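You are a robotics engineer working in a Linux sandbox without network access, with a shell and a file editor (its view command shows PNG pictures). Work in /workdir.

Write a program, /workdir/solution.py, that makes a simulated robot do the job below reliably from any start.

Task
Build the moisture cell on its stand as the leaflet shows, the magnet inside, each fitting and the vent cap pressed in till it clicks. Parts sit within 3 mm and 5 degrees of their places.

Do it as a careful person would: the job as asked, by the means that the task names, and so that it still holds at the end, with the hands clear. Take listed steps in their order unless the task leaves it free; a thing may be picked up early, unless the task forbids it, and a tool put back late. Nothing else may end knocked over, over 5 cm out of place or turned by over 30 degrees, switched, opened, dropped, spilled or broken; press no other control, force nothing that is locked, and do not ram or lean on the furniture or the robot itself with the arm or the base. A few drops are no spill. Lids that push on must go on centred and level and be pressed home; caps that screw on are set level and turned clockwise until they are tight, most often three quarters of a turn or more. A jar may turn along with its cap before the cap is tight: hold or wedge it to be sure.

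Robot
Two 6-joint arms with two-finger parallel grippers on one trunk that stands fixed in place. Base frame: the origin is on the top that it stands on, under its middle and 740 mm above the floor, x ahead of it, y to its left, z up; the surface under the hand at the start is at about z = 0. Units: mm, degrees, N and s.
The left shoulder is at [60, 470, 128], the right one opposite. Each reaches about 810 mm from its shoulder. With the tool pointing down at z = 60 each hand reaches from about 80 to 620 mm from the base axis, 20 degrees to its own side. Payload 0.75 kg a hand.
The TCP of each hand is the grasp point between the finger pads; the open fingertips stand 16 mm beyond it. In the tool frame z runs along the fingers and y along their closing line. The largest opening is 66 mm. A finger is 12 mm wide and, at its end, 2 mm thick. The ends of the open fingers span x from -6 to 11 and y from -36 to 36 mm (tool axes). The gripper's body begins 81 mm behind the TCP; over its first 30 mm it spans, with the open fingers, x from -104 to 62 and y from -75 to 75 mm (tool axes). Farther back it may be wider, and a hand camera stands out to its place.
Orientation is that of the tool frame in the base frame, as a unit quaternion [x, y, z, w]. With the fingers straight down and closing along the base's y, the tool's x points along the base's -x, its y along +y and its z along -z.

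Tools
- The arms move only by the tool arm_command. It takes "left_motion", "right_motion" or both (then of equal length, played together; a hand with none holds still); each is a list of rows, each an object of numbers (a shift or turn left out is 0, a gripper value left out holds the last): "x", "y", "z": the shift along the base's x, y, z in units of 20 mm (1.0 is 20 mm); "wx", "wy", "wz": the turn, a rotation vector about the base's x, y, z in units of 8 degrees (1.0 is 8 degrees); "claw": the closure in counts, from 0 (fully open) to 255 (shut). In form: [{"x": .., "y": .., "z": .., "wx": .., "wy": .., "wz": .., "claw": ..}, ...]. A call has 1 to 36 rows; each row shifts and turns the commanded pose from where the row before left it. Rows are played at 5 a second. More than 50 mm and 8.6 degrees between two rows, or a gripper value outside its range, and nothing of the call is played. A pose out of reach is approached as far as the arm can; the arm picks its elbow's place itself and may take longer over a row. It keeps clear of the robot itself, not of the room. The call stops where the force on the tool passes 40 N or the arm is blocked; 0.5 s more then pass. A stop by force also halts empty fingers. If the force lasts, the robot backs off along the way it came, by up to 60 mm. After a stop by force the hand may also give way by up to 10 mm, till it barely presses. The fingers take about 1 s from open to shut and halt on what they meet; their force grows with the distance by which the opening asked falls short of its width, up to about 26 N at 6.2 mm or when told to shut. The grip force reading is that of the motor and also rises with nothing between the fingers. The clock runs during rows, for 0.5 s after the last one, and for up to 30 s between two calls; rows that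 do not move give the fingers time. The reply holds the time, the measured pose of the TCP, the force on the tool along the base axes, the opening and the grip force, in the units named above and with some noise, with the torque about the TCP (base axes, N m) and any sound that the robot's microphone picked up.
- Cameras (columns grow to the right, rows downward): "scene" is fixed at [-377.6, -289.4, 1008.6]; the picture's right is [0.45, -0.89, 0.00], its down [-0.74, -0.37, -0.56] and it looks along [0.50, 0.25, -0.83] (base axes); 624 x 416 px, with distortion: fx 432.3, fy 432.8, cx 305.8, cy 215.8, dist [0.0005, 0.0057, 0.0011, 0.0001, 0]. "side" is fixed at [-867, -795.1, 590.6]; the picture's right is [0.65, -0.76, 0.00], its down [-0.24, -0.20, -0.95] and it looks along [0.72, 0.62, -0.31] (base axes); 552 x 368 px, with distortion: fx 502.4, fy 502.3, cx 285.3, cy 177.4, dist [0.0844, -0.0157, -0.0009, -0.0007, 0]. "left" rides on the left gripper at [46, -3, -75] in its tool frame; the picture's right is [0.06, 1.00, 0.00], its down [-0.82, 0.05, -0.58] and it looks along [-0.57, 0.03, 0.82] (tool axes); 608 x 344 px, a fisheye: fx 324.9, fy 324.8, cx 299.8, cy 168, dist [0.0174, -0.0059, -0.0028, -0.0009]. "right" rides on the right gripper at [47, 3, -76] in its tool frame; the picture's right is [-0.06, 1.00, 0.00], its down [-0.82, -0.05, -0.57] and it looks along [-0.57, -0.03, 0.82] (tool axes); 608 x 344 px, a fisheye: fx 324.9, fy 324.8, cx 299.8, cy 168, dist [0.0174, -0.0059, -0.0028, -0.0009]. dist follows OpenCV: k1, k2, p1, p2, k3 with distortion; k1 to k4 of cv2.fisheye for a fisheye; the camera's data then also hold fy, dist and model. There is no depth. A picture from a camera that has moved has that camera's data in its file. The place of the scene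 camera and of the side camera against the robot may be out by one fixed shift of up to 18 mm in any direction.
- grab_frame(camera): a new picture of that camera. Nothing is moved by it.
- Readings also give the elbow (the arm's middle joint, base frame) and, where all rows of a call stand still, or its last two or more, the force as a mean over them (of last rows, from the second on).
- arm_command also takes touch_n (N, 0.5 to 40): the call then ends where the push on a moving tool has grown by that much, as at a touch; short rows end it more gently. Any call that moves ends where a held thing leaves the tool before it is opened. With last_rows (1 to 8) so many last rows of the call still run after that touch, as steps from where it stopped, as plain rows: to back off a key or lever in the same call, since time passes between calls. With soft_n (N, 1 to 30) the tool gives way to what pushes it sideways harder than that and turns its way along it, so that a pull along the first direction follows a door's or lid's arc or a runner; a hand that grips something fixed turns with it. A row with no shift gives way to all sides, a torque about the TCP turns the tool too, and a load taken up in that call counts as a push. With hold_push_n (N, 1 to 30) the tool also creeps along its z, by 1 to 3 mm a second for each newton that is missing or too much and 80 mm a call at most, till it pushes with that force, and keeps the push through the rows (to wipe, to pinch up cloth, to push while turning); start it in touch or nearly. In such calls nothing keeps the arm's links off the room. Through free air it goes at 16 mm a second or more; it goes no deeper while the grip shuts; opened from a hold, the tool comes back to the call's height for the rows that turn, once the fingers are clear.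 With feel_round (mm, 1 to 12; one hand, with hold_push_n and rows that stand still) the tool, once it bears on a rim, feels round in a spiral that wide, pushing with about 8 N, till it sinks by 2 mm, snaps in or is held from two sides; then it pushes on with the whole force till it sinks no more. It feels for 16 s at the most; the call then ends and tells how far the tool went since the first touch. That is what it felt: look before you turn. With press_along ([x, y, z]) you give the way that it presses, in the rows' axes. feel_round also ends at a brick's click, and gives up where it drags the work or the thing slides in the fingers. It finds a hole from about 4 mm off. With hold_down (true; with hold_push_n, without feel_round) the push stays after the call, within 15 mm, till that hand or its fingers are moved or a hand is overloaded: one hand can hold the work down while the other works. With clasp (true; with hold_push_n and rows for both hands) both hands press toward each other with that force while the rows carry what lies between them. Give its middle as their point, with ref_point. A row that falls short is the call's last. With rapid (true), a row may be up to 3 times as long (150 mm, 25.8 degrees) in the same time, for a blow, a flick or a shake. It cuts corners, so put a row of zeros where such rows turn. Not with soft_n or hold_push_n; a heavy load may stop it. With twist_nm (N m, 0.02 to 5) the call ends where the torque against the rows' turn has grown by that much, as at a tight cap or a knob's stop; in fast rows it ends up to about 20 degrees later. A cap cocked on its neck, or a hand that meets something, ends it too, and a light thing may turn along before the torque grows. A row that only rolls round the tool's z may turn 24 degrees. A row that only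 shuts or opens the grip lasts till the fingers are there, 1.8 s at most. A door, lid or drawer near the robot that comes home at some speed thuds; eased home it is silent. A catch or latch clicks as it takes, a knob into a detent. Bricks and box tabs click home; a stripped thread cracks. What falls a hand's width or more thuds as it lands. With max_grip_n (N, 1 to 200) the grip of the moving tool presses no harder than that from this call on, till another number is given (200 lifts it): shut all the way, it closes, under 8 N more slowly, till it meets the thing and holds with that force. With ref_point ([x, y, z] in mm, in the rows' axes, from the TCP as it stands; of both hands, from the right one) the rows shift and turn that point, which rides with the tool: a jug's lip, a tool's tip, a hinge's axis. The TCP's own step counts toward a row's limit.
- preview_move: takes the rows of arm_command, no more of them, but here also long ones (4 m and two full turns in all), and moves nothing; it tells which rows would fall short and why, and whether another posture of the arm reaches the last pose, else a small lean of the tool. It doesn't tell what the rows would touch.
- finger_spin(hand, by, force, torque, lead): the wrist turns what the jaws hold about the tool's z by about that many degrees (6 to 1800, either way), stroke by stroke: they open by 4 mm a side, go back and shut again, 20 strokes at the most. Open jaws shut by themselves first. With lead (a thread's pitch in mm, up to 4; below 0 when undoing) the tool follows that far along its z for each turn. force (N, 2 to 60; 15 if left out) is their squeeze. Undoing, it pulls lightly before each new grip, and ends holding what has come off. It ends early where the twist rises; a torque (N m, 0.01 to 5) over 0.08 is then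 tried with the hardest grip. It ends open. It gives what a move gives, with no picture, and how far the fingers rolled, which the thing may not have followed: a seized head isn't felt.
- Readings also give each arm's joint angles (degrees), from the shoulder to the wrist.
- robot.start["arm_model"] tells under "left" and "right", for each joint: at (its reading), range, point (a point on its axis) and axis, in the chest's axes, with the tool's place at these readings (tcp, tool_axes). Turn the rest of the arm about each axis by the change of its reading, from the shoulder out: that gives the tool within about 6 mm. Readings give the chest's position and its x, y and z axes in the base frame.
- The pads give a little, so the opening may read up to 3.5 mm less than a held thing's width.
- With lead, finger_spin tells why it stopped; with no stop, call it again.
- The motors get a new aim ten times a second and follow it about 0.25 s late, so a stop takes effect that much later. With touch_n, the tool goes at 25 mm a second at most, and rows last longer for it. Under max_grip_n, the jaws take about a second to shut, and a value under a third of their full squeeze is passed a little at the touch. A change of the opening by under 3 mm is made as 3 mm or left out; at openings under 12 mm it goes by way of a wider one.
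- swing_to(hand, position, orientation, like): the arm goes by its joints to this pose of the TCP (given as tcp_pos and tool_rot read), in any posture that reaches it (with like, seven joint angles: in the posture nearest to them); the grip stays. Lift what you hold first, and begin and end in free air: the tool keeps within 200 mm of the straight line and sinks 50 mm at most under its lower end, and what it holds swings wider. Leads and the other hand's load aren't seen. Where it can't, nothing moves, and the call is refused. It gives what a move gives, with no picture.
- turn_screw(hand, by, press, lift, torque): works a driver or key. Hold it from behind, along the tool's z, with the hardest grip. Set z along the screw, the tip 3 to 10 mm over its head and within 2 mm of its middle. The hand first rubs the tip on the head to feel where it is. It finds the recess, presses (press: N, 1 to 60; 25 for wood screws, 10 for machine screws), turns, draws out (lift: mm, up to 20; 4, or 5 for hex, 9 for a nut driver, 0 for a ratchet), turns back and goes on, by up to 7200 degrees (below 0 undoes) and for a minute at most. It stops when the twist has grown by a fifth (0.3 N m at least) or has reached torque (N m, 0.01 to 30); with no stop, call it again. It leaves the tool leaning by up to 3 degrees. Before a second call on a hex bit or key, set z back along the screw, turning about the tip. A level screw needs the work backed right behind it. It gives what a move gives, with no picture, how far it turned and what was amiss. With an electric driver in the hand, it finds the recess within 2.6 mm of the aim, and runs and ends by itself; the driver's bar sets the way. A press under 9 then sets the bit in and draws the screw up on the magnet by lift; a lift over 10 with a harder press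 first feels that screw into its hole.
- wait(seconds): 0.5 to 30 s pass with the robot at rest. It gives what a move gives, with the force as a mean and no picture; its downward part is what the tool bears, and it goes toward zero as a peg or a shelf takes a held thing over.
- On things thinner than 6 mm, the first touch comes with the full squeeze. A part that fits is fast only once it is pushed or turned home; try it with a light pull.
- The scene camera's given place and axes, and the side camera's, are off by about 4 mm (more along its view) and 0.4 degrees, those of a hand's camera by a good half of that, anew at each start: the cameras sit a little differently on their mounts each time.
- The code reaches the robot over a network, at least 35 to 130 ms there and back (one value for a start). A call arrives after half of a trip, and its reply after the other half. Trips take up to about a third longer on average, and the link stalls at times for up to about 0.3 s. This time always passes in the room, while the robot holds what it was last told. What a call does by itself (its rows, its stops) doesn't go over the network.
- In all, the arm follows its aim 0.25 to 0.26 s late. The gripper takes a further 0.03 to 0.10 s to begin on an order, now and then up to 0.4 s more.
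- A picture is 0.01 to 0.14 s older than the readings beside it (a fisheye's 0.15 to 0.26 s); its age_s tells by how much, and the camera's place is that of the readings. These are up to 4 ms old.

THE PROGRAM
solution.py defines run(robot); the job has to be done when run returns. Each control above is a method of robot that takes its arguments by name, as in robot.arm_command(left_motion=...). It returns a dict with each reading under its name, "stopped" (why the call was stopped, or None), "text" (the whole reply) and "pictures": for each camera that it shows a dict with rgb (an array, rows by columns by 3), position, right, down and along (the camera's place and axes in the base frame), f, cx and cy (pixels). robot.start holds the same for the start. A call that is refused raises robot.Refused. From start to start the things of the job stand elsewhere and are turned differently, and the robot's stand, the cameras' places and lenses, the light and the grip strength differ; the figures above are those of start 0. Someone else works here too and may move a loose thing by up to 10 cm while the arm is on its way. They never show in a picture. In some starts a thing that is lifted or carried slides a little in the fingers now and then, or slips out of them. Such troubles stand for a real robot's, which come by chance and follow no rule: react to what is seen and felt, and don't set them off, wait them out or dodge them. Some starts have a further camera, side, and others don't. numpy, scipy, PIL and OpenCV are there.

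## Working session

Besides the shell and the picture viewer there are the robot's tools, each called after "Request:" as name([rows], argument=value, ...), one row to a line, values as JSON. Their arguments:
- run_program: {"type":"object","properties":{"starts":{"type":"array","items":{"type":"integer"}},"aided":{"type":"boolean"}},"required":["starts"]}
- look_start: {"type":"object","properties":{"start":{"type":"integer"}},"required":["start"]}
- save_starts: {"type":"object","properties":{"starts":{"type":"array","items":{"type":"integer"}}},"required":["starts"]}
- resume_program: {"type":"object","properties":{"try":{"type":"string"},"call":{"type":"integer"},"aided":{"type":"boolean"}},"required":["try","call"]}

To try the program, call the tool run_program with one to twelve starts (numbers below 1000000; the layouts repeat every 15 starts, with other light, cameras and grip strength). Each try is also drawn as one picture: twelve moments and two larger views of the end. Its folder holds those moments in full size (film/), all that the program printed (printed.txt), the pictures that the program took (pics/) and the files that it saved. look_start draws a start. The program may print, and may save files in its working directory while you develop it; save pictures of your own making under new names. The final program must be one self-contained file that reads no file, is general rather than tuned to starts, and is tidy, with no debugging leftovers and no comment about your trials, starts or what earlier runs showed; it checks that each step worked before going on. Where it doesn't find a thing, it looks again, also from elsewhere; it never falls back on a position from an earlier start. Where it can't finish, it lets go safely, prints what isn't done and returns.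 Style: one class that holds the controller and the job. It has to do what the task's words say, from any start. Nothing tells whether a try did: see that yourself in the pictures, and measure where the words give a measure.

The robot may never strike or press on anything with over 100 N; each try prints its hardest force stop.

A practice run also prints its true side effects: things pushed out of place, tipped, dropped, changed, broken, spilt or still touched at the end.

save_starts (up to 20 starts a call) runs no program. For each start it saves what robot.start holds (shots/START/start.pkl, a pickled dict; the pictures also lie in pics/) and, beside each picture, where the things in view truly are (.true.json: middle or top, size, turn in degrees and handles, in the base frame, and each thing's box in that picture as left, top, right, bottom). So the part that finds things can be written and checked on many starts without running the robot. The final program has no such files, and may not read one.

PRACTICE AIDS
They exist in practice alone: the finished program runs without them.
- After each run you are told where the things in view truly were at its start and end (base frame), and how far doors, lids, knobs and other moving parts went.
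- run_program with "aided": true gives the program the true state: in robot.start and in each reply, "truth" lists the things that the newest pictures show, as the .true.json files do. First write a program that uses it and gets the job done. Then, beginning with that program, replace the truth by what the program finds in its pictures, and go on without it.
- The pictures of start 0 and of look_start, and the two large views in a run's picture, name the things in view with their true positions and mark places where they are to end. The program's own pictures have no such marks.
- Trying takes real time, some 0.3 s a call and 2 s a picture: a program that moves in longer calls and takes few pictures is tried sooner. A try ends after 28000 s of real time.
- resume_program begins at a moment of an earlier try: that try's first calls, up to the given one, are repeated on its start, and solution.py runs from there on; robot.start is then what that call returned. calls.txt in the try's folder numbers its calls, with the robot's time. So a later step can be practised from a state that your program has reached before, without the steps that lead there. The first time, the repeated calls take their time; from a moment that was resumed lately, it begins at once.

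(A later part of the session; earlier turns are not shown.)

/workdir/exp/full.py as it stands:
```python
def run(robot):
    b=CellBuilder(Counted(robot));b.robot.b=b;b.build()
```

Request:
run_program(starts=[2,3,4,5,6,7,8,9], aided=true)

```text
start 2: the program ran to its end; ended at 832 s after 505 calls; force stops 0; side effects: none; picture: runs/021_start2/film.png
truly, at the start (base frame, mm): titration vessel middle [127.0, 130.0, 43.0], turned -23.0 degrees; cell lid middle [121.0, 284.0, 14.0], turned -100.0 degrees; stirring magnet middle [18.0, -260.0, 16.0], turned -174.0 degrees; septum stopper middle [167.0, -282.0, 96.0], turned 121.0 degrees; dosing tip middle [225.0, -379.0, 78.0], turned 121.0 degrees; drain tip middle [186.0, -314.0, 72.0], turned 121.0 degrees; platinum electrode middle [147.0, -249.0, 85.0], turned 121.0 degrees; drying tube middle [205.0, -346.0, 128.0], turned 121.0 degrees; vent cap middle [92.0, -145.0, 12.0], turned -86.0 degrees; fitting holder middle [186.0, -314.0, 46.0], turned -59.0 degrees; leaflet middle [405.0, 223.0, 133.0], turned -83.0 degrees; small parts holder middle [33.0, -260.0, 11.0], turned -59.0 degrees; bottle cap middle [725.0, 507.0, 227.0], turned -93.0 degrees
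truly, at the end (base frame, mm): titration vessel middle [154.0, 0.0, 105.0], turned -10.0 degrees; cell lid middle [172.0, -1.0, 154.0], turned -89.0 degrees; stirring magnet middle [157.0, -1.0, 70.0], turned 89.0 degrees; septum stopper middle [154.0, -1.0, 164.0], turned -83.0 degrees; dosing tip middle [138.0, 15.0, 146.0], turned 145.0 degrees; drain tip middle [138.0, -18.0, 140.0], turned -116.0 degrees; platinum electrode middle [170.0, 16.0, 153.0], turned 78.0 degrees; drying tube middle [171.0, -17.0, 196.0], turned 171.0 degrees; vent cap middle [171.0, -17.0, 248.0], turned -53.0 degrees; fitting holder middle [185.0, -314.0, 46.0], turned -59.0 degrees; leaflet middle [405.0, 223.0, 133.0], turned -83.0 degrees; small parts holder middle [33.0, -260.0, 11.0], turned -59.0 degrees
not done: []

start 3: the program ran to its end; ended at 852 s after 510 calls; force stops 0; side effects: none; picture: runs/021_start3/film.png
truly, at the start (base frame, mm): titration vessel middle [215.0, 139.0, 43.0], turned -148.0 degrees; cell lid middle [88.0, 263.0, 14.0], turned -171.0 degrees; stirring magnet middle [141.0, -131.0, 4.0], turned -152.0 degrees; septum stopper middle [184.0, -248.0, 96.0], turned 90.0 degrees; dosing tip middle [184.0, -361.0, 78.0], turned 90.0 degrees; drain tip middle [184.0, -285.0, 72.0], turned 90.0 degrees; platinum electrode middle [184.0, -210.0, 85.0], turned 90.0 degrees; drying tube middle [184.0, -323.0, 128.0], turned 90.0 degrees; vent cap middle [255.0, -379.0, 12.0], turned -142.0 degrees; fitting holder middle [184.0, -285.0, 46.0], turned -90.0 degrees; leaflet middle [438.0, 256.0, 133.0], turned -102.0 degrees; small parts holder middle [60.0, -225.0, 11.0], turned -90.0 degrees; bottle cap middle [725.0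, 507.0, 227.0], turned -93.0 degrees
truly, at the end (base frame, mm): titration vessel middle [154.0, 0.0, 105.0], turned -147.0 degrees; cell lid middle [172.0, 1.0, 154.0], turned -91.0 degrees; stirring magnet middle [166.0, 4.0, 70.0], turned -98.0 degrees; septum stopper middle [154.0, 1.0, 164.0], turned -100.0 degrees; dosing tip middle [138.0, 17.0, 146.0], turned 122.0 degrees; drain tip middle [138.0, -15.0, 140.0], turned -131.0 degrees; platinum electrode middle [171.0, 17.0, 153.0], turned 57.0 degrees; drying tube middle [170.0, -16.0, 196.0], turned 117.0 degrees; vent cap middle [255.0, -379.0, 12.0], turned -142.0 degrees; fitting holder middle [183.0, -284.0, 46.0], turned -91.0 degrees; leaflet middle [438.0, 256.0, 133.0], turned -102.0 degrees
not done: ['vent cap']

start 4: the program crashed; ended at 115 s after 56 calls; force stops 0; side effects: none; picture: runs/021_start4/film.png
truly, at the start (base frame, mm): titration vessel middle [182.0, 51.0, 43.0], turned -141.0 degrees; cell lid middle [56.0, 131.0, 14.0], turned -3.0 degrees; stirring magnet middle [127.0, -215.0, 4.0], turned -37.0 degrees; septum stopper middle [271.0, -306.0, 96.0], turned 69.0 degrees; dosing tip middle [231.0, -412.0, 78.0], turned 69.0 degrees; drain tip middle [258.0, -341.0, 72.0], turned 69.0 degrees; platinum electrode middle [284.0, -271.0, 85.0], turned 69.0 degrees; drying tube middle [244.0, -376.0, 128.0], turned 69.0 degrees; vent cap middle [61.0, -158.0, 12.0], turned -132.0 degrees; fitting holder middle [258.0, -341.0, 46.0], turned -111.0 degrees; bath thermometer middle [240.0, 805.0, 101.0], turned 90.0 degrees; leaflet middle [410.0, 145.0, 133.0], turned -87.0 degrees; bottle cap middle [725.0, 407.0, 227.0], turned -93.0 degrees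; small parts holder middle [-1.0, -196.0, 11.0], turned -116.0 degrees
truly, at the end (base frame, mm): titration vessel middle [182.0, 51.0, 43.0], turned -141.0 degrees; cell lid middle [56.0, 131.0, 14.0], turned -3.0 degrees; stirring magnet middle [127.0, -215.0, 4.0], turned -37.0 degrees; septum stopper middle [271.0, -306.0, 96.0], turned 69.0 degrees; dosing tip middle [231.0, -412.0, 78.0], turned 69.0 degrees; drain tip middle [258.0, -341.0, 72.0], turned 69.0 degrees; platinum electrode middle [284.0, -271.0, 85.0], turned 69.0 degrees; drying tube middle [244.0, -376.0, 128.0], turned 69.0 degrees; vent cap middle [61.0, -158.0, 12.0], turned -132.0 degrees; fitting holder middle [258.0, -341.0, 46.0], turned -111.0 degrees; bath thermometer middle [240.0, 805.0, 101.0], turned 90.0 degrees; leaflet middle [410.0, 145.0, 133.0], turned -87.0 degrees
Traceback (most recent call last):
  File "solution.py", line 1518, in run
    b=CellBuilder(Counted(robot));b.robot.b=b;b.build()
                                              ~~~~~~~^^
  File "solution.py", line 1432, in build
    self.survey()
    ~~~~~~~~~~~^^
  File "solution.py", line 1185, in survey
    self.put(name, found[0][1])
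                   ~~~~~^^^
IndexError: list index out of range

start 5: the program ran to its end; ended at 261 s after 132 calls; force stops 0; side effects: none; picture: runs/021_start5/film.png
truly, at the start (base frame, mm): titration vessel middle [21.0, 297.0, 43.0], turned -169.0 degrees; cell lid middle [258.0, 297.0, 14.0], turned -42.0 degrees; stirring magnet middle [163.0, -325.0, 4.0], turned 131.0 degrees; septum stopper middle [249.0, -94.0, 96.0], turned 61.0 degrees; dosing tip middle [194.0, -193.0, 78.0], turned 61.0 degrees; drain tip middle [231.0, -126.0, 72.0], turned 61.0 degrees; platinum electrode middle [268.0, -61.0, 85.0], turned 61.0 degrees; drying tube middle [213.0, -160.0, 128.0], turned 61.0 degrees; vent cap middle [37.0, -228.0, 12.0], turned 179.0 degrees; leaflet middle [500.0, 303.0, 133.0], turned -92.0 degrees; bottle cap middle [734.0, 512.0, 197.0], turned -71.0 degrees; bottle cap middle [725.0, 607.0, 227.0], turned -93.0 degrees; reagent bottle middle [734.0, 512.0, 139.0], turned -71.0 degrees; reagent bottle middle [725.0, 607.0, 154.0], turned -93.0 degrees; fitting holder middle [231.0, -126.0, 46.0], turned -119.0 degrees
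truly, at the end (base frame, mm): titration vessel middle [155.0, 99.0, 105.0], turned -133.0 degrees; cell lid middle [258.0, 297.0, 14.0], turned -42.0 degrees; stirring magnet middle [163.0, -325.0, 4.0], turned 131.0 degrees; septum stopper middle [249.0, -94.0, 96.0], turned 61.0 degrees; dosing tip middle [194.0, -193.0, 78.0], turned 61.0 degrees; drain tip middle [231.0, -126.0, 72.0], turned 61.0 degrees; platinum electrode middle [268.0, -61.0, 85.0], turned 61.0 degrees; drying tube middle [213.0, -160.0, 128.0], turned 61.0 degrees; vent cap middle [37.0, -228.0, 12.0], turned 179.0 degrees; fitting holder middle [231.0, -126.0, 46.0], turned -119.0 degrees; small parts holder middle [60.0, -125.0, 11.0], turned -90.0 degrees; leaflet middle [500.0, 303.0, 133.0], turned -92.0 degrees
not done: ['magnet', 'lid', 'septum stopper', 'dosing tip', 'drain tip', 'platinum electrode', 'drying tube', 'vent cap']

start 6: the program crashed; ended at 110 s after 56 calls; force stops 0; side effects: none; picture: runs/021_start6/film.png
truly, at the start (base frame, mm): titration vessel middle [148.0, 192.0, 43.0], turned 121.0 degrees; cell lid middle [6.0, 208.0, 14.0], turned -90.0 degrees; stirring magnet middle [88.0, -323.0, 4.0], turned 68.0 degrees; septum stopper middle [257.0, -169.0, 96.0], turned 124.0 degrees; dosing tip middle [320.0, -263.0, 78.0], turned 124.0 degrees; drain tip middle [278.0, -200.0, 72.0], turned 124.0 degrees; platinum electrode middle [235.0, -138.0, 85.0], turned 124.0 degrees; drying tube middle [299.0, -231.0, 128.0], turned 124.0 degrees; vent cap middle [20.0, -135.0, 12.0], turned -36.0 degrees; leaflet middle [357.0, 359.0, 133.0], turned -101.0 degrees; fitting holder middle [278.0, -200.0, 46.0], turned -56.0 degrees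; small parts holder middle [77.0, -280.0, 11.0], turned -119.0 degrees; bottle cap middle [725.0, 507.0, 227.0], turned -93.0 degrees
truly, at the end (base frame, mm): titration vessel middle [148.0, 192.0, 43.0], turned 121.0 degrees; cell lid middle [6.0, 208.0, 14.0], turned -90.0 degrees; stirring magnet middle [88.0, -323.0, 4.0], turned 68.0 degrees; septum stopper middle [257.0, -169.0, 96.0], turned 124.0 degrees; dosing tip middle [320.0, -263.0, 78.0], turned 124.0 degrees; drain tip middle [278.0, -200.0, 72.0], turned 124.0 degrees; platinum electrode middle [235.0, -138.0, 85.0], turned 124.0 degrees; drying tube middle [299.0, -231.0, 128.0], turned 124.0 degrees; vent cap middle [20.0, -135.0, 12.0], turned -36.0 degrees; leaflet middle [357.0, 359.0, 133.0], turned -101.0 degrees; fitting holder middle [278.0, -200.0, 46.0], turned -56.0 degrees; small parts holder middle [77.0, -280.0, 11.0], turned -119.0 degrees
Traceback (most recent call last):
  File "solution.py", line 1518, in run
    b=CellBuilder(Counted(robot));b.robot.b=b;b.build()
                                              ~~~~~~~^^
  File "solution.py", line 1432, in build
    self.survey()
    ~~~~~~~~~~~^^
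  File "solution.py", line 1185, in survey
    self.put(name, found[0][1])
                   ~~~~~^^^
IndexError: list index out of range

start 7: the program ran to its end; ended at 831 s after 491 calls; force stops 0; side effects: none; picture: runs/021_start7/film.png
truly, at the start (base frame, mm): titration vessel middle [20.0, 243.0, 43.0], turned -99.0 degrees; cell lid middle [244.0, 306.0, 14.0], turned -61.0 degrees; stirring magnet middle [11.0, -225.0, 4.0], turned -99.0 degrees; septum stopper middle [216.0, -62.0, 96.0], turned 58.0 degrees; dosing tip middle [155.0, -158.0, 78.0], turned 58.0 degrees; drain tip middle [196.0, -93.0, 72.0], turned 58.0 degrees; platinum electrode middle [236.0, -30.0, 85.0], turned 58.0 degrees; drying tube middle [176.0, -125.0, 128.0], turned 58.0 degrees; vent cap middle [265.0, -238.0, 12.0], turned 127.0 degrees; leaflet middle [459.0, 374.0, 133.0], turned -96.0 degrees; fitting holder middle [196.0, -93.0, 46.0], turned -122.0 degrees; bottle cap middle [734.0, 512.0, 197.0], turned -71.0 degrees; bottle cap middle [725.0, 607.0, 227.0], turned -93.0 degrees; reagent bottle middle [734.0, 512.0, 139.0], turned -71.0 degrees; reagent bottle middle [725.0, 607.0, 154.0], turned -93.0 degrees; small parts holder middle [60.0, -125.0, 11.0], turned -90.0 degrees
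truly, at the end (base frame, mm): titration vessel middle [154.0, 100.0, 105.0], turned -58.0 degrees; cell lid middle [172.0, 100.0, 154.0], turned -90.0 degrees; stirring magnet middle [160.0, 106.0, 70.0], turned -148.0 degrees; septum stopper middle [155.0, 100.0, 164.0], turned 100.0 degrees; dosing tip middle [138.0, 117.0, 146.0], turned 134.0 degrees; drain tip middle [138.0, 84.0, 140.0], turned -157.0 degrees; platinum electrode middle [171.0, 117.0, 153.0], turned -37.0 degrees; drying tube middle [171.0, 84.0, 196.0], turned 54.0 degrees; vent cap middle [171.0, 84.0, 248.0], turned 4.0 degrees; leaflet middle [459.0, 374.0, 133.0], turned -96.0 degrees
not done: []

start 8: the program ran to its end; ended at 398 s after 227 calls; force stops 0; side effects: cell septum is still touched; picture: runs/021_start8/film.png
truly, at the start (base frame, mm): titration vessel middle [133.0, 314.0, 43.0], turned 20.0 degrees; cell lid middle [9.0, 169.0, 14.0], turned -164.0 degrees; stirring magnet middle [234.0, -3.0, 4.0], turned -56.0 degrees; septum stopper middle [215.0, -167.0, 96.0], turned 59.0 degrees; dosing tip middle [156.0, -264.0, 78.0], turned 59.0 degrees; drain tip middle [196.0, -199.0, 72.0], turned 59.0 degrees; platinum electrode middle [234.0, -135.0, 85.0], turned 59.0 degrees; drying tube middle [176.0, -231.0, 128.0], turned 59.0 degrees; vent cap middle [124.0, -22.0, 12.0], turned -155.0 degrees; fitting holder middle [196.0, -199.0, 46.0], turned -121.0 degrees; leaflet middle [369.0, 376.0, 133.0], turned -87.0 degrees; small parts holder middle [60.0, -125.0, 11.0], turned -90.0 degrees
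truly, at the end (base frame, mm): titration vessel middle [155.0, 101.0, 105.0], turned 27.0 degrees; cell lid middle [172.0, 101.0, 154.0], turned -91.0 degrees; stirring magnet middle [152.0, 104.0, 70.0], turned -93.0 degrees; septum stopper middle [155.0, 106.0, 207.0], turned 11.0 degrees; dosing tip middle [157.0, -264.0, 78.0], turned 59.0 degrees; drain tip middle [196.0, -199.0, 72.0], turned 59.0 degrees; platinum electrode middle [235.0, -135.0, 85.0], turned 59.0 degrees; drying tube middle [176.0, -231.0, 128.0], turned 59.0 degrees; vent cap middle [124.0, -22.0, 12.0], turned -155.0 degrees; leaflet middle [369.0, 376.0, 133.0], turned -87.0 degrees; small parts holder middle [60.0, -125.0, 11.0], turned -90.0 degrees; fitting holder middle [196.0, -199.0, 46.0], turned -121.0 degrees
not done: ['septum stopper', 'dosing tip', 'drain tip', 'platinum electrode', 'drying tube', 'vent cap']

start 9: the program ran to its end; ended at 428 s after 279 calls; force stops 0; side effects: cell septum is still touched; picture: runs/021_start9/film.png
truly, at the start (base frame, mm): titration vessel middle [187.0, 239.0, 43.0], turned -62.0 degrees; cell lid middle [8.0, 252.0, 14.0], turned -168.0 degrees; stirring magnet middle [190.0, -88.0, 4.0], turned -72.0 degrees; septum stopper middle [283.0, -159.0, 96.0], turned 87.0 degrees; dosing tip middle [278.0, -272.0, 78.0], turned 87.0 degrees; drain tip middle [281.0, -196.0, 72.0], turned 87.0 degrees; platinum electrode middle [285.0, -121.0, 85.0], turned 87.0 degrees; drying tube middle [280.0, -234.0, 128.0], turned 87.0 degrees; vent cap middle [1.0, -168.0, 12.0], turned -42.0 degrees; leaflet middle [399.0, 366.0, 133.0], turned -81.0 degrees; fitting holder middle [281.0, -196.0, 46.0], turned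 -93.0 degrees; bottle cap middle [734.0, 512.0, 197.0], turned -71.0 degrees; bottle cap middle [725.0, 607.0, 227.0], turned -93.0 degrees; small parts holder middle [60.0, -125.0, 11.0], turned -90.0 degrees; reagent bottle middle [734.0, 512.0, 139.0], turned -71.0 degrees; reagent bottle middle [725.0, 607.0, 154.0], turned -93.0 degrees
truly, at the end (base frame, mm): titration vessel middle [155.0, 99.0, 105.0], turned -62.0 degrees; cell lid middle [172.0, 100.0, 154.0], turned -90.0 degrees; stirring magnet middle [163.0, 108.0, 70.0], turned -51.0 degrees; septum stopper middle [146.0, 100.0, 176.0], turned -103.0 degrees; dosing tip middle [278.0, -272.0, 78.0], turned 87.0 degrees; drain tip middle [281.0, -196.0, 72.0], turned 87.0 degrees; platinum electrode middle [284.0, -121.0, 85.0], turned 87.0 degrees; drying tube middle [279.0, -234.0, 128.0], turned 87.0 degrees; vent cap middle [1.0, -168.0, 12.0], turned -42.0 degrees; small parts holder middle [60.0, -125.0, 11.0], turned -90.0 degrees; leaflet middle [399.0, 366.0, 133.0], turned -81.0 degrees; fitting holder middle [281.0, -196.0, 46.0], turned -93.0 degrees
not done: ['septum stopper', 'dosing tip', 'drain tip', 'platinum electrode', 'drying tube', 'vent cap']
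```

```bash
cd /workdir && ls && ls runs | tail -15 && wc -l src/*.py exp/dev.py exp/full.py && cat lg.sh
```

```text
__pycache__
build.py
cam.py
core.py
dev.py
dumptruth.py
exp
fake.py
lg.sh
m_cal.py
m_cal2.py
m_cal3.py
m_det.py
m_f2.py
m_fing.py
m_lid.py
m_mot.py
m_mot2.py
m_mot3.py
m_plan.py
m_st.py
m_st2.py
m_steps.py
m_ves.py
meas.py
mont.py
mont2.py
off.py
pics
runs
shots
solution.py
src
start0
v
014_start1
015_start1
016_start1
017_start1
018_start1
019_start1
020_start1
021_start2
021_start3
021_start4
021_start5
021_start6
021_start7
021_start8
021_start9
  193 src/a_geom.py
  233 src/b_vision.py
  378 src/c_things.py
  154 src/d_control.py
  181 src/e_route.py
   47 src/f_find.py
  126 src/g_handle.py
  130 src/h_place.py
   72 exp/dev.py
    2 exp/full.py
 1516 total
#!/bin/bash
cat /workdir/runs/$1*/dev.txt | awk '/ low /{l=$0; c++; next} {if(l!=""){print l, "n=" c; l="";c=0}; print}'
```

```bash
cd /workdir && cat src/a_geom.py src/b_vision.py
```

```text
"""Builds the moisture cell: vessel, magnet, lid, five fittings and vent cap.

Poses are 4 x 4 matrices in the base frame; units are mm, degrees and N.
"""
from types import SimpleNamespace

import cv2
import numpy as np
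from scipy.ndimage import map_coordinates
from scipy.optimize import least_squares
from scipy.spatial.transform import Rotation

UP = np.array([0.0, 0.0, 1.0])


# ---------------------------------------------------------------- poses

def turn(vector):
    """Rotation matrix of a rotation vector in degrees."""
    return cv2.Rodrigues(np.radians(np.asarray(vector, float)))[0]


def turn_of(rotation):
    """Rotation vector, in degrees, of a rotation matrix."""
    return Rotation.from_matrix(rotation).as_rotvec(degrees=True)


def about_z(angle):
    c, s = np.cos(np.radians(angle)), np.sin(np.radians(angle))
    return np.array([[c, -s, 0], [s, c, 0], [0, 0, 1]])


def about_y(angle):
    c, s = np.cos(np.radians(angle)), np.sin(np.radians(angle))
    return np.array([[c, 0, s], [0, 1, 0], [-s, 0, c]])


def frame(place=(0, 0, 0), rotation=np.eye(3)):
    pose = np.eye(4)
    pose[:3, :3], pose[:3, 3] = rotation, place
    return pose


def upright(place, yaw=0.0):
    return frame(place, about_z(yaw))


def tool_at(place, heading, lean):
    """Tool pose whose fingers point down, leaning forward along a heading."""
    return frame(place, about_z(heading) @ about_y(180 - lean))


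def inverse(pose):
    return frame(-pose[:3, :3].T @ pose[:3, 3], pose[:3, :3].T)


def apply(pose, points):
    return np.asarray(points, float) @ pose[:3, :3].T + pose[:3, 3]


def shifted(pose, shift):
    return frame(pose[:3, 3] + shift, pose[:3, :3])


def nudged(pose, twist):
    """The pose after a shift and a turn, both given in its own axes."""
    return pose @ frame(twist[:3], turn(twist[3:6]))


def twist_between(start, end):
    step = inverse(start) @ end
    return np.r_[step[:3, 3], turn_of(step[:3, :3])]


def unit(vectors):
    vectors = np.asarray(vectors, float)
    return vectors / (np.linalg.norm(vectors, axis=-1, keepdims=True) + 1e-12)


def length(vector):
    return float(np.linalg.norm(vector))


def bearing(vector):
    return float(np.degrees(np.arctan2(vector[1], vector[0])))


def wrapped(angle):
    return (angle + 180) % 360 - 180


def tilt_of(pose):
    return float(np.degrees(np.arccos(np.clip(pose[2, 2], -1, 1))))


def eased(count):
    """Fractions of a way that starts and ends gently."""
    return (1 - np.cos(np.pi * np.arange(1, count + 1) / count)) / 2


# ---------------------------------------------------------------- arms

JOINTS = [0, 1, 3, 4, 5, 6]
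STIFFNESS = np.array([0.75, 4.6, 4.0, 1.4, 2.5, 0.18])     # N m a degree
CAMERA_IN_TOOL = {
    'left': frame((47.05, -2.8, -75.7), turn((-28.1, -26.45, 83.62))),
    'right': frame((47.05, 2.8, -75.7), turn((-26.85, -28.5, 90.2))),
}


def make_arm(side, start):
    """The measures and the state of one arm."""
    model = start['arm_model'][side]
    shoulder, elbow, wrist = (np.array(model['point'][j], float) for j in (1, 3, 5))
    upper, handed = elbow - shoulder, np.sign(model['axis'][0][2])
    outward = upper @ about_z(handed * model['at'][0])[:, 0]
    limits = np.array(model['range'], float)[JOINTS]
    return SimpleNamespace(
        side=side, shoulder=shoulder + UP * start['chest position'][2],
        upper=length(upper), fore=length(wrist - elbow), hand=length(model['tcp'] - wrist),
        bend=np.degrees(np.arctan2(outward, upper[2])) - model['at'][1],
        low=limits[:, 0], high=limits[:, 1], signs=np.array([handed, 1, 1, handed, 1, handed]),
        offsets=np.zeros(6), shift=np.zeros(3), mount=np.zeros(6), sightings=[], fingertips=None,
        read=None, joints=None, opening=None, aim=None, lag=np.zeros(6), way=np.zeros(6),
        load=None, grasp=None)


def links(arm, q):
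    """Elbow, wrist and tool pose at the joint angles q."""
    waist = about_z(q[0])
    elbow = arm.shoulder + arm.upper * (waist @ about_y(q[1] + arm.bend))[:, 2]
    fore = waist @ about_y(q[1] + q[2])
    wrist = elbow + arm.fore * fore[:, 2]
    tool = fore @ about_z(q[3]) @ about_y(q[4]) @ about_z(q[5])
    return elbow, wrist, frame(wrist + arm.hand * tool[:, 2], tool)


def forward(arm, q):
    return links(arm, q)[2]


def backward(arm, pose, bent=1):
    """Joint angles for a tool pose, elbow up; None where it is out of reach."""
    wrist = pose[:3, 3] - arm.hand * pose[:3, 2] - arm.shoulder
    span = length(wrist)
    if not 60 < span < arm.upper + arm.fore - 0.5:
        return None
    slope = np.degrees(np.arccos(wrist[2] / span))
    at_shoulder, at_wrist = (
        np.degrees(np.arccos((span ** 2 + a ** 2 - b ** 2) / (2 * span * a)))
        for a, b in ((arm.upper, arm.fore), (arm.fore, arm.upper)))
    waist, lift = bearing(wrist), slope - at_shoulder - arm.bend
    rest = (about_z(waist) @ about_y(slope + at_wrist)).T @ pose[:3, :3]
    roll = bearing(bent * rest[:2, 2])
    pitch = bent * np.degrees(np.arccos(np.clip(rest[2, 2], -1, 1)))
    spin = bearing((about_z(roll) @ about_y(pitch)).T @ rest[:, 0])
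    return np.array([waist, lift, slope + at_wrist - lift, roll, pitch, spin])


def true_pose(arm, q):
    """Where the tool really is when the joints read q."""
    return shifted(forward(arm, q + arm.offsets), arm.shift)


def joints_for(arm, pose, spare=3.0):
    """Joint readings that put the tool truly at the pose; None outside their ranges."""
    q = backward(arm, shifted(pose, -arm.shift))
    if q is None:
        return None
    q = q - arm.offsets
    inside = np.all(q > arm.low + spare) and np.all(q < arm.high - spare)
    return q if inside and q[4] > 8 and q[2] > 24 else None


def lead(arm, q):
    """How far each joint's command has to lie beyond q, for its sag and its friction."""
    elbow, wrist, _ = links(arm, q)
    load = (0.006 * elbow + 0.013 * wrist - 0.019 * arm.shoulder) @ about_z(q[0])[:, 0]
    sag = np.array([0, -0.16 * (load - 2.5), 0, 0, 0, 0])
    return arm.lag + sag + arm.way * np.array([0.3, 0.2 + 0.08 * abs(load), 0.4, 0.12, 0.1, 0.1])


def levers(arm, q, spot):
    """How far a spot that rides with the tool goes for one degree of each joint."""
    here = apply(true_pose(arm, q), spot)
    return np.array([(apply(true_pose(arm, q + 0.1 * e), spot) - here) / 0.1 for e in np.eye(6)]).T


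def corrected(arm, q, pose):
    """A pose reported by the robot, with the arm's known errors taken out."""
    return true_pose(arm, q) @ inverse(forward(arm, q)) @ pose


# ---------------------------------------------------------------- cameras

GREY, COLOUR, EITHER = 0, 1, 2      # EITHER is grey, whichever side of the edge is the bright one


def make_view(picture):
    """A picture with its camera's data and the layers in which edges are sought."""
    u, _, vt = np.linalg.svd(np.array([picture[k] for k in ('right', 'down', 'along')], float).T)
    rgb = np.asarray(picture['rgb'], np.float32)
    layers = [cv2.GaussianBlur(a, (0, 0), 0.6) for a in (rgb.mean(2), np.ptp(rgb, axis=2))]
    return SimpleNamespace(
        pose=frame(picture['position'], u @ vt), rgb=rgb, layers=np.array(layers + layers[:1]),
        focal=np.array([picture['f'], picture.get('fy', picture['f'])], float),
        middle=np.array([picture['cx'], picture['cy']], float),
        dist=np.array(picture.get('dist', np.zeros(5)), float),
        fisheye=picture.get('model') == 'fisheye', free=np.ones(rgb.shape[:2], np.uint8))


def project(view, points):
    """Pixels of points given in the base frame."""
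    q = (np.asarray(points, float) - view.pose[:3, 3]) @ view.pose[:3, :3]
    k = view.dist
    if view.fisheye:
        r = np.hypot(q[..., 0], q[..., 1]) + 1e-9
        t = np.minimum(np.arctan2(r, q[..., 2]), 1.45)
        t2 = t * t
        flat = q[..., :2] * (t * (1 + t2 * (k[0] + t2 * (k[1] + t2 * (k[2] + t2 * k[3])))) / r)[..., None]
    else:
        flat = np.clip(q[..., :2] / np.maximum(q[..., 2:], 1.0), -1.2, 1.2)
        r2 = (flat ** 2).sum(-1, keepdims=True)
        flat = flat * (1 + r2 * (k[0] + r2 * k[1]))
    return flat * view.focal + view.middle


def ray(view, pixel):
    """Unit direction, in the base frame, in which a pixel looks."""
    flat = (np.asarray(pixel, float) - view.middle) / view.focal
    bent = np.linalg.norm(flat, axis=-1, keepdims=True) + 1e-9
    t, k = bent, view.dist
    for _ in range(6):
        t2 = t * t
        t = bent / (1 + t2 * (k[0] + t2 * (k[1] + view.fisheye * t2 * (k[2] + t2 * k[3]))))
    t = t if view.fisheye else np.arctan(t)
    return np.concatenate([flat / bent * np.sin(t), np.cos(t)], -1) @ view.pose[:3, :3].T


def at_height(view, pixel, z):
    """The point at height z that a pixel shows."""
    way = ray(view, pixel)
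    return view.pose[:3, 3] + way * (z - view.pose[2, 3]) / np.minimum(way[..., 2:], -1e-3)


def pick(image, pixels):
    """Values of an image at the nearest pixels."""
    at = np.rint(pixels).astype(int)
    return image[np.clip(at[..., 1], 0, image.shape[0] - 1), np.clip(at[..., 0], 0, image.shape[1] - 1)]


def shown(view, pixels):
    """Which pixels lie in the picture and are not behind the fingers."""
    size = np.array(view.free.shape[::-1])
    return np.all((pixels > 2) & (pixels < size - 3), -1) & (pick(view.free, pixels) > 0)


def hide(view, points, margin=4):
    """Marks as hidden what lies behind the convex body with these corners."""
    hull = cv2.convexHull(np.rint(project(view, points)).astype(np.int32))
    cv2.fillConvexPoly(view.free, hull, 0)
    if margin:
        cv2.polylines(view.free, [hull], True, 0, 2 * margin)


# ---------------------------------------------------------------- outlines
# An outline is an array with one row a point: its place, the way from the bright
# side to the dark side, the way along the edge, and the layer that shows the edge.

def outline(places, normals, tangents, layer=GREY):
    places, normals, tangents = np.broadcast_arrays(places, normals, tangents)
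    return np.c_[places, normals, tangents, np.full(len(places), layer)]


def edge(start, end, normal, count, layer=GREY):
    start, end = np.array(start, float), np.array(end, float)
    places = start + (end - start) * np.linspace(0.08, 0.92, count)[:, None]
    return outline(places, np.array(normal, float), unit(end - start), layer)


def rim(middle, radius, eye, part, count, sign=1, share=0.85, layer=GREY):
    """The 'near' or the 'far' arc of a level circle, or 'all' of it; sign 1 is bright inside."""
    away = eye[:2] - middle[:2]
    half = np.arccos(min(1.0, radius / (length(away) + 1e-9)))
    offset, span = {'near': (0, half * share), 'far': (np.pi, (np.pi - half) * share),
                    'all': (0, np.pi * (1 - 1 / count))}[part]
    angles = np.arctan2(away[1], away[0]) + offset + np.linspace(-span, span, count)
    radial = np.c_[np.cos(angles), np.sin(angles), np.zeros(count)]
    return outline(np.array(middle) + radius * radial, sign * radial, np.cross(UP, radial), layer)


def flanks(foot, radius, height, eye, count, sign=1, layer=GREY):
    """The two straight edges of an upright cylinder."""
    away = eye[:2] - foot[:2]
    half = np.degrees(np.arccos(min(1.0, radius / (length(away) + 1e-9))))
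    radials = [about_z(bearing(away) + s * half)[:, 0] for s in (-1, 1)]
    return np.vstack([edge(foot + radius * r, foot + radius * r + UP * height, sign * r, count, layer)
                      for r in radials])


def box_outline(low, high, rounding, eye, count):
    """The outer edges of a bright box with rounded edges."""
    bounds = np.array([low, high], float) + [[rounding], [-rounding]]
    parts = []
    for along in range(3):
        i, j = (k for k in range(3) if k != along)
        for si, sj in ((0, 0), (0, 1), (1, 0), (1, 1)):
            faces = [(eye[k] - bounds[s, k]) * (2 * s - 1) > 0 for k, s in ((i, si), (j, sj))]
            if faces[0] != faces[1]:
                ends = bounds.copy()
                ends[:, i], ends[:, j] = bounds[si, i], bounds[sj, j]
                normal = unit(np.cross(ends[1] - ends[0], ends[0] - eye))
                normal *= np.sign(normal @ (ends[0] - bounds.mean(0)))
                parts.append(edge(*(ends + rounding * normal), normal, count))
    return np.vstack(parts)


def drawn(view, shape, pose):
    """A shape's outline in a view: its rows, their pixels and their normals in the picture."""
    rows = shape(apply(inverse(pose), view.pose[:3, 3]))
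    pixels, across, along = project(view, apply(pose, [
        rows[:, :3], rows[:, :3] + 0.1 * rows[:, 3:6], rows[:, :3] + 0.1 * rows[:, 6:9]]))
    normals = unit((along - pixels)[:, ::-1] * [-1, 1])
    normals *= np.where(((across - pixels) * normals).sum(1) < 0, -1, 1)[:, None]
    return rows, pixels, normals


def trace(view, shape, pose, reach, contrast):
    """Finds the edges within reach pixels of a shape's outline."""
    rows, pixels, normals = drawn(view, shape, pose)
    steps = np.arange(-reach - 0.5, reach + 0.51, 0.25)
    probes = pixels[:, None] + steps[:, None] * normals[:, None]
    layer = np.broadcast_to(rows[:, 9:], probes.shape[:2])
    values = map_coordinates(view.layers, [layer, probes[..., 1], probes[..., 0]], order=1, mode='nearest')
    fall = values[:, :-4] - values[:, 4:]
    fall = np.where(rows[:, 9:] == EITHER, abs(fall), fall)
    best, peak = fall.argmax(1), fall.max(1)
    weights = np.clip(fall - 0.6 * peak[:, None], 0, None) * (abs(np.arange(fall.shape[1]) - best[:, None]) <= 6)
    offsets = (weights * steps[2:-2]).sum(1) / (weights.sum(1) + 1e-9)
    offsets -= 0.2 * (rows[:, 9] == GREY)       # bright areas bleed a little into dark ones
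    visible = shown(view, pixels)
    good = visible & (peak > contrast) & (best > 0) & (best < fall.shape[1] - 1)
    return SimpleNamespace(view=view, points=rows[good, :3], normals=normals[good], visible=visible.sum(),
                           pixels=(pixels + offsets[:, None] * normals)[good], total=len(rows))


def fit(views, shape, guess, spread, reaches=(6, 4, 2, 2), contrast=10, prior=None):
    """Fits a shape's pose to the edges in some views.

    spread holds the expected error of the prior pose, as shifts and turns in its own axes.
    The result tells the pose, how much of the outline is in sight and how much of that matches.
    """
    prior = guess if prior is None else prior
    spread = np.maximum(np.array(spread, float), 1e-3)
    twist = twist_between(prior, guess)

    def misses(traces, twist):
        pose = nudged(prior, twist)
        return np.concatenate([((project(t.view, apply(pose, t.points)) - t.pixels) * t.normals).sum(1)
                               for t in traces])

    for reach in reaches:
        traces = [trace(v, shape, nudged(prior, twist), reach, contrast) for v in views]
        for width in (reach / 2, reach / 4, reach / 5):
            miss = misses(traces, twist)
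            slopes = np.array([(misses(traces, twist + 0.01 * e) - miss) / 0.01 for e in np.eye(6)])
            weighted = slopes / (1 + (miss / width) ** 2)
            twist = twist - np.linalg.solve(weighted @ slopes.T + np.diag(spread ** -2),
                                            weighted @ miss + twist / spread ** 2)
    visible = sum(t.visible for t in traces)
    return SimpleNamespace(pose=nudged(prior, twist), sight=visible / sum(t.total for t in traces),
                           match=(abs(misses(traces, twist)) < 0.8).sum() / max(visible, 8))


def slopes_of(layer, blur, floor):
    """Directions in which a layer darkens, of length near 1 wherever it clearly does."""
    down, right = np.gradient(cv2.GaussianBlur(layer, (0, 0), blur))
    return -np.dstack([right, down]) / (np.hypot(right, down) + floor)[..., None]


def align(view, shape, guesses, reach, step=2):
    """Slides the outline of each guess over the picture; gives the best guess, moved to its best place."""
    slopes = np.array([slopes_of(layer, step, 4) * view.free[..., None] for layer in view.layers])
    slopes[:, [0, -1]] = slopes[:, :, [0, -1]] = 0
    steps = np.arange(-reach, reach + 1, step)
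    moves = np.dstack(np.meshgrid(steps, steps)).reshape(-1, 2)
    best = (-np.inf,)
    for guess in guesses:
        rows, pixels, normals = drawn(view, shape, guess)
        at = np.rint(pixels).astype(int) + moves[:, None]
        found = slopes[rows[:, 9].astype(int), np.clip(at[..., 1], 0, slopes.shape[1] - 1),
                       np.clip(at[..., 0], 0, slopes.shape[2] - 1)]
        agreement = (found * normals).sum(2)
        scores = np.where(rows[:, 9] == EITHER, abs(agreement), agreement).mean(1)
        if scores.max() > best[0]:
            best = (scores.max(), guess, apply(guess, rows[:, :3].mean(0)), moves[scores.argmax()])
    _, guess, middle, move = best
    eye = view.pose[:3, 3]
    swing = turn(np.degrees(np.cross(unit(middle - eye), ray(view, project(view, middle) + move))))
    return frame(eye + swing @ (guess[:3, 3] - eye), swing @ guess[:3, :3])


BENCH = (-90.0, 520.0, -560.0, 600.0)


def circles(view, z, radii, count, scale=2.0):
    """Middles of the best matches of level circles at height z; a negative radius is dark inside."""
    xs, ys = np.arange(*BENCH[:2], scale), np.arange(*BENCH[2:], scale)
    plane = np.dstack([*np.meshgrid(xs, ys), np.full((len(ys), len(xs)), z)])
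    pixels = project(view, plane).astype(np.float32)
    slopes = slopes_of(cv2.remap(view.layers[GREY], pixels, None, cv2.INTER_LINEAR), 0.9, 8)
    slopes *= shown(view, pixels)[..., None]
    half = int(max(map(abs, radii)) / scale) + 3
    grid = scale * np.dstack(np.meshgrid(*[np.arange(-half, half + 1)] * 2))
    ring = sum(np.sign(r) * np.exp(-((np.linalg.norm(grid, axis=2) - abs(r)) / scale) ** 2) for r in radii)
    kernel = unit(grid) * (ring / abs(ring).sum())[..., None]
    scores = sum(cv2.filter2D(slopes[..., k], -1, kernel[..., k]) for k in (0, 1))
    middles = []
    for _ in range(count):
        row, column = np.unravel_index(scores.argmax(), scores.shape)
        if scores[row, column] > 0.15:
            middles.append(plane[row, column])
        cv2.circle(scores, (int(column), int(row)), half // 2, 0, -1)
    return middles
```

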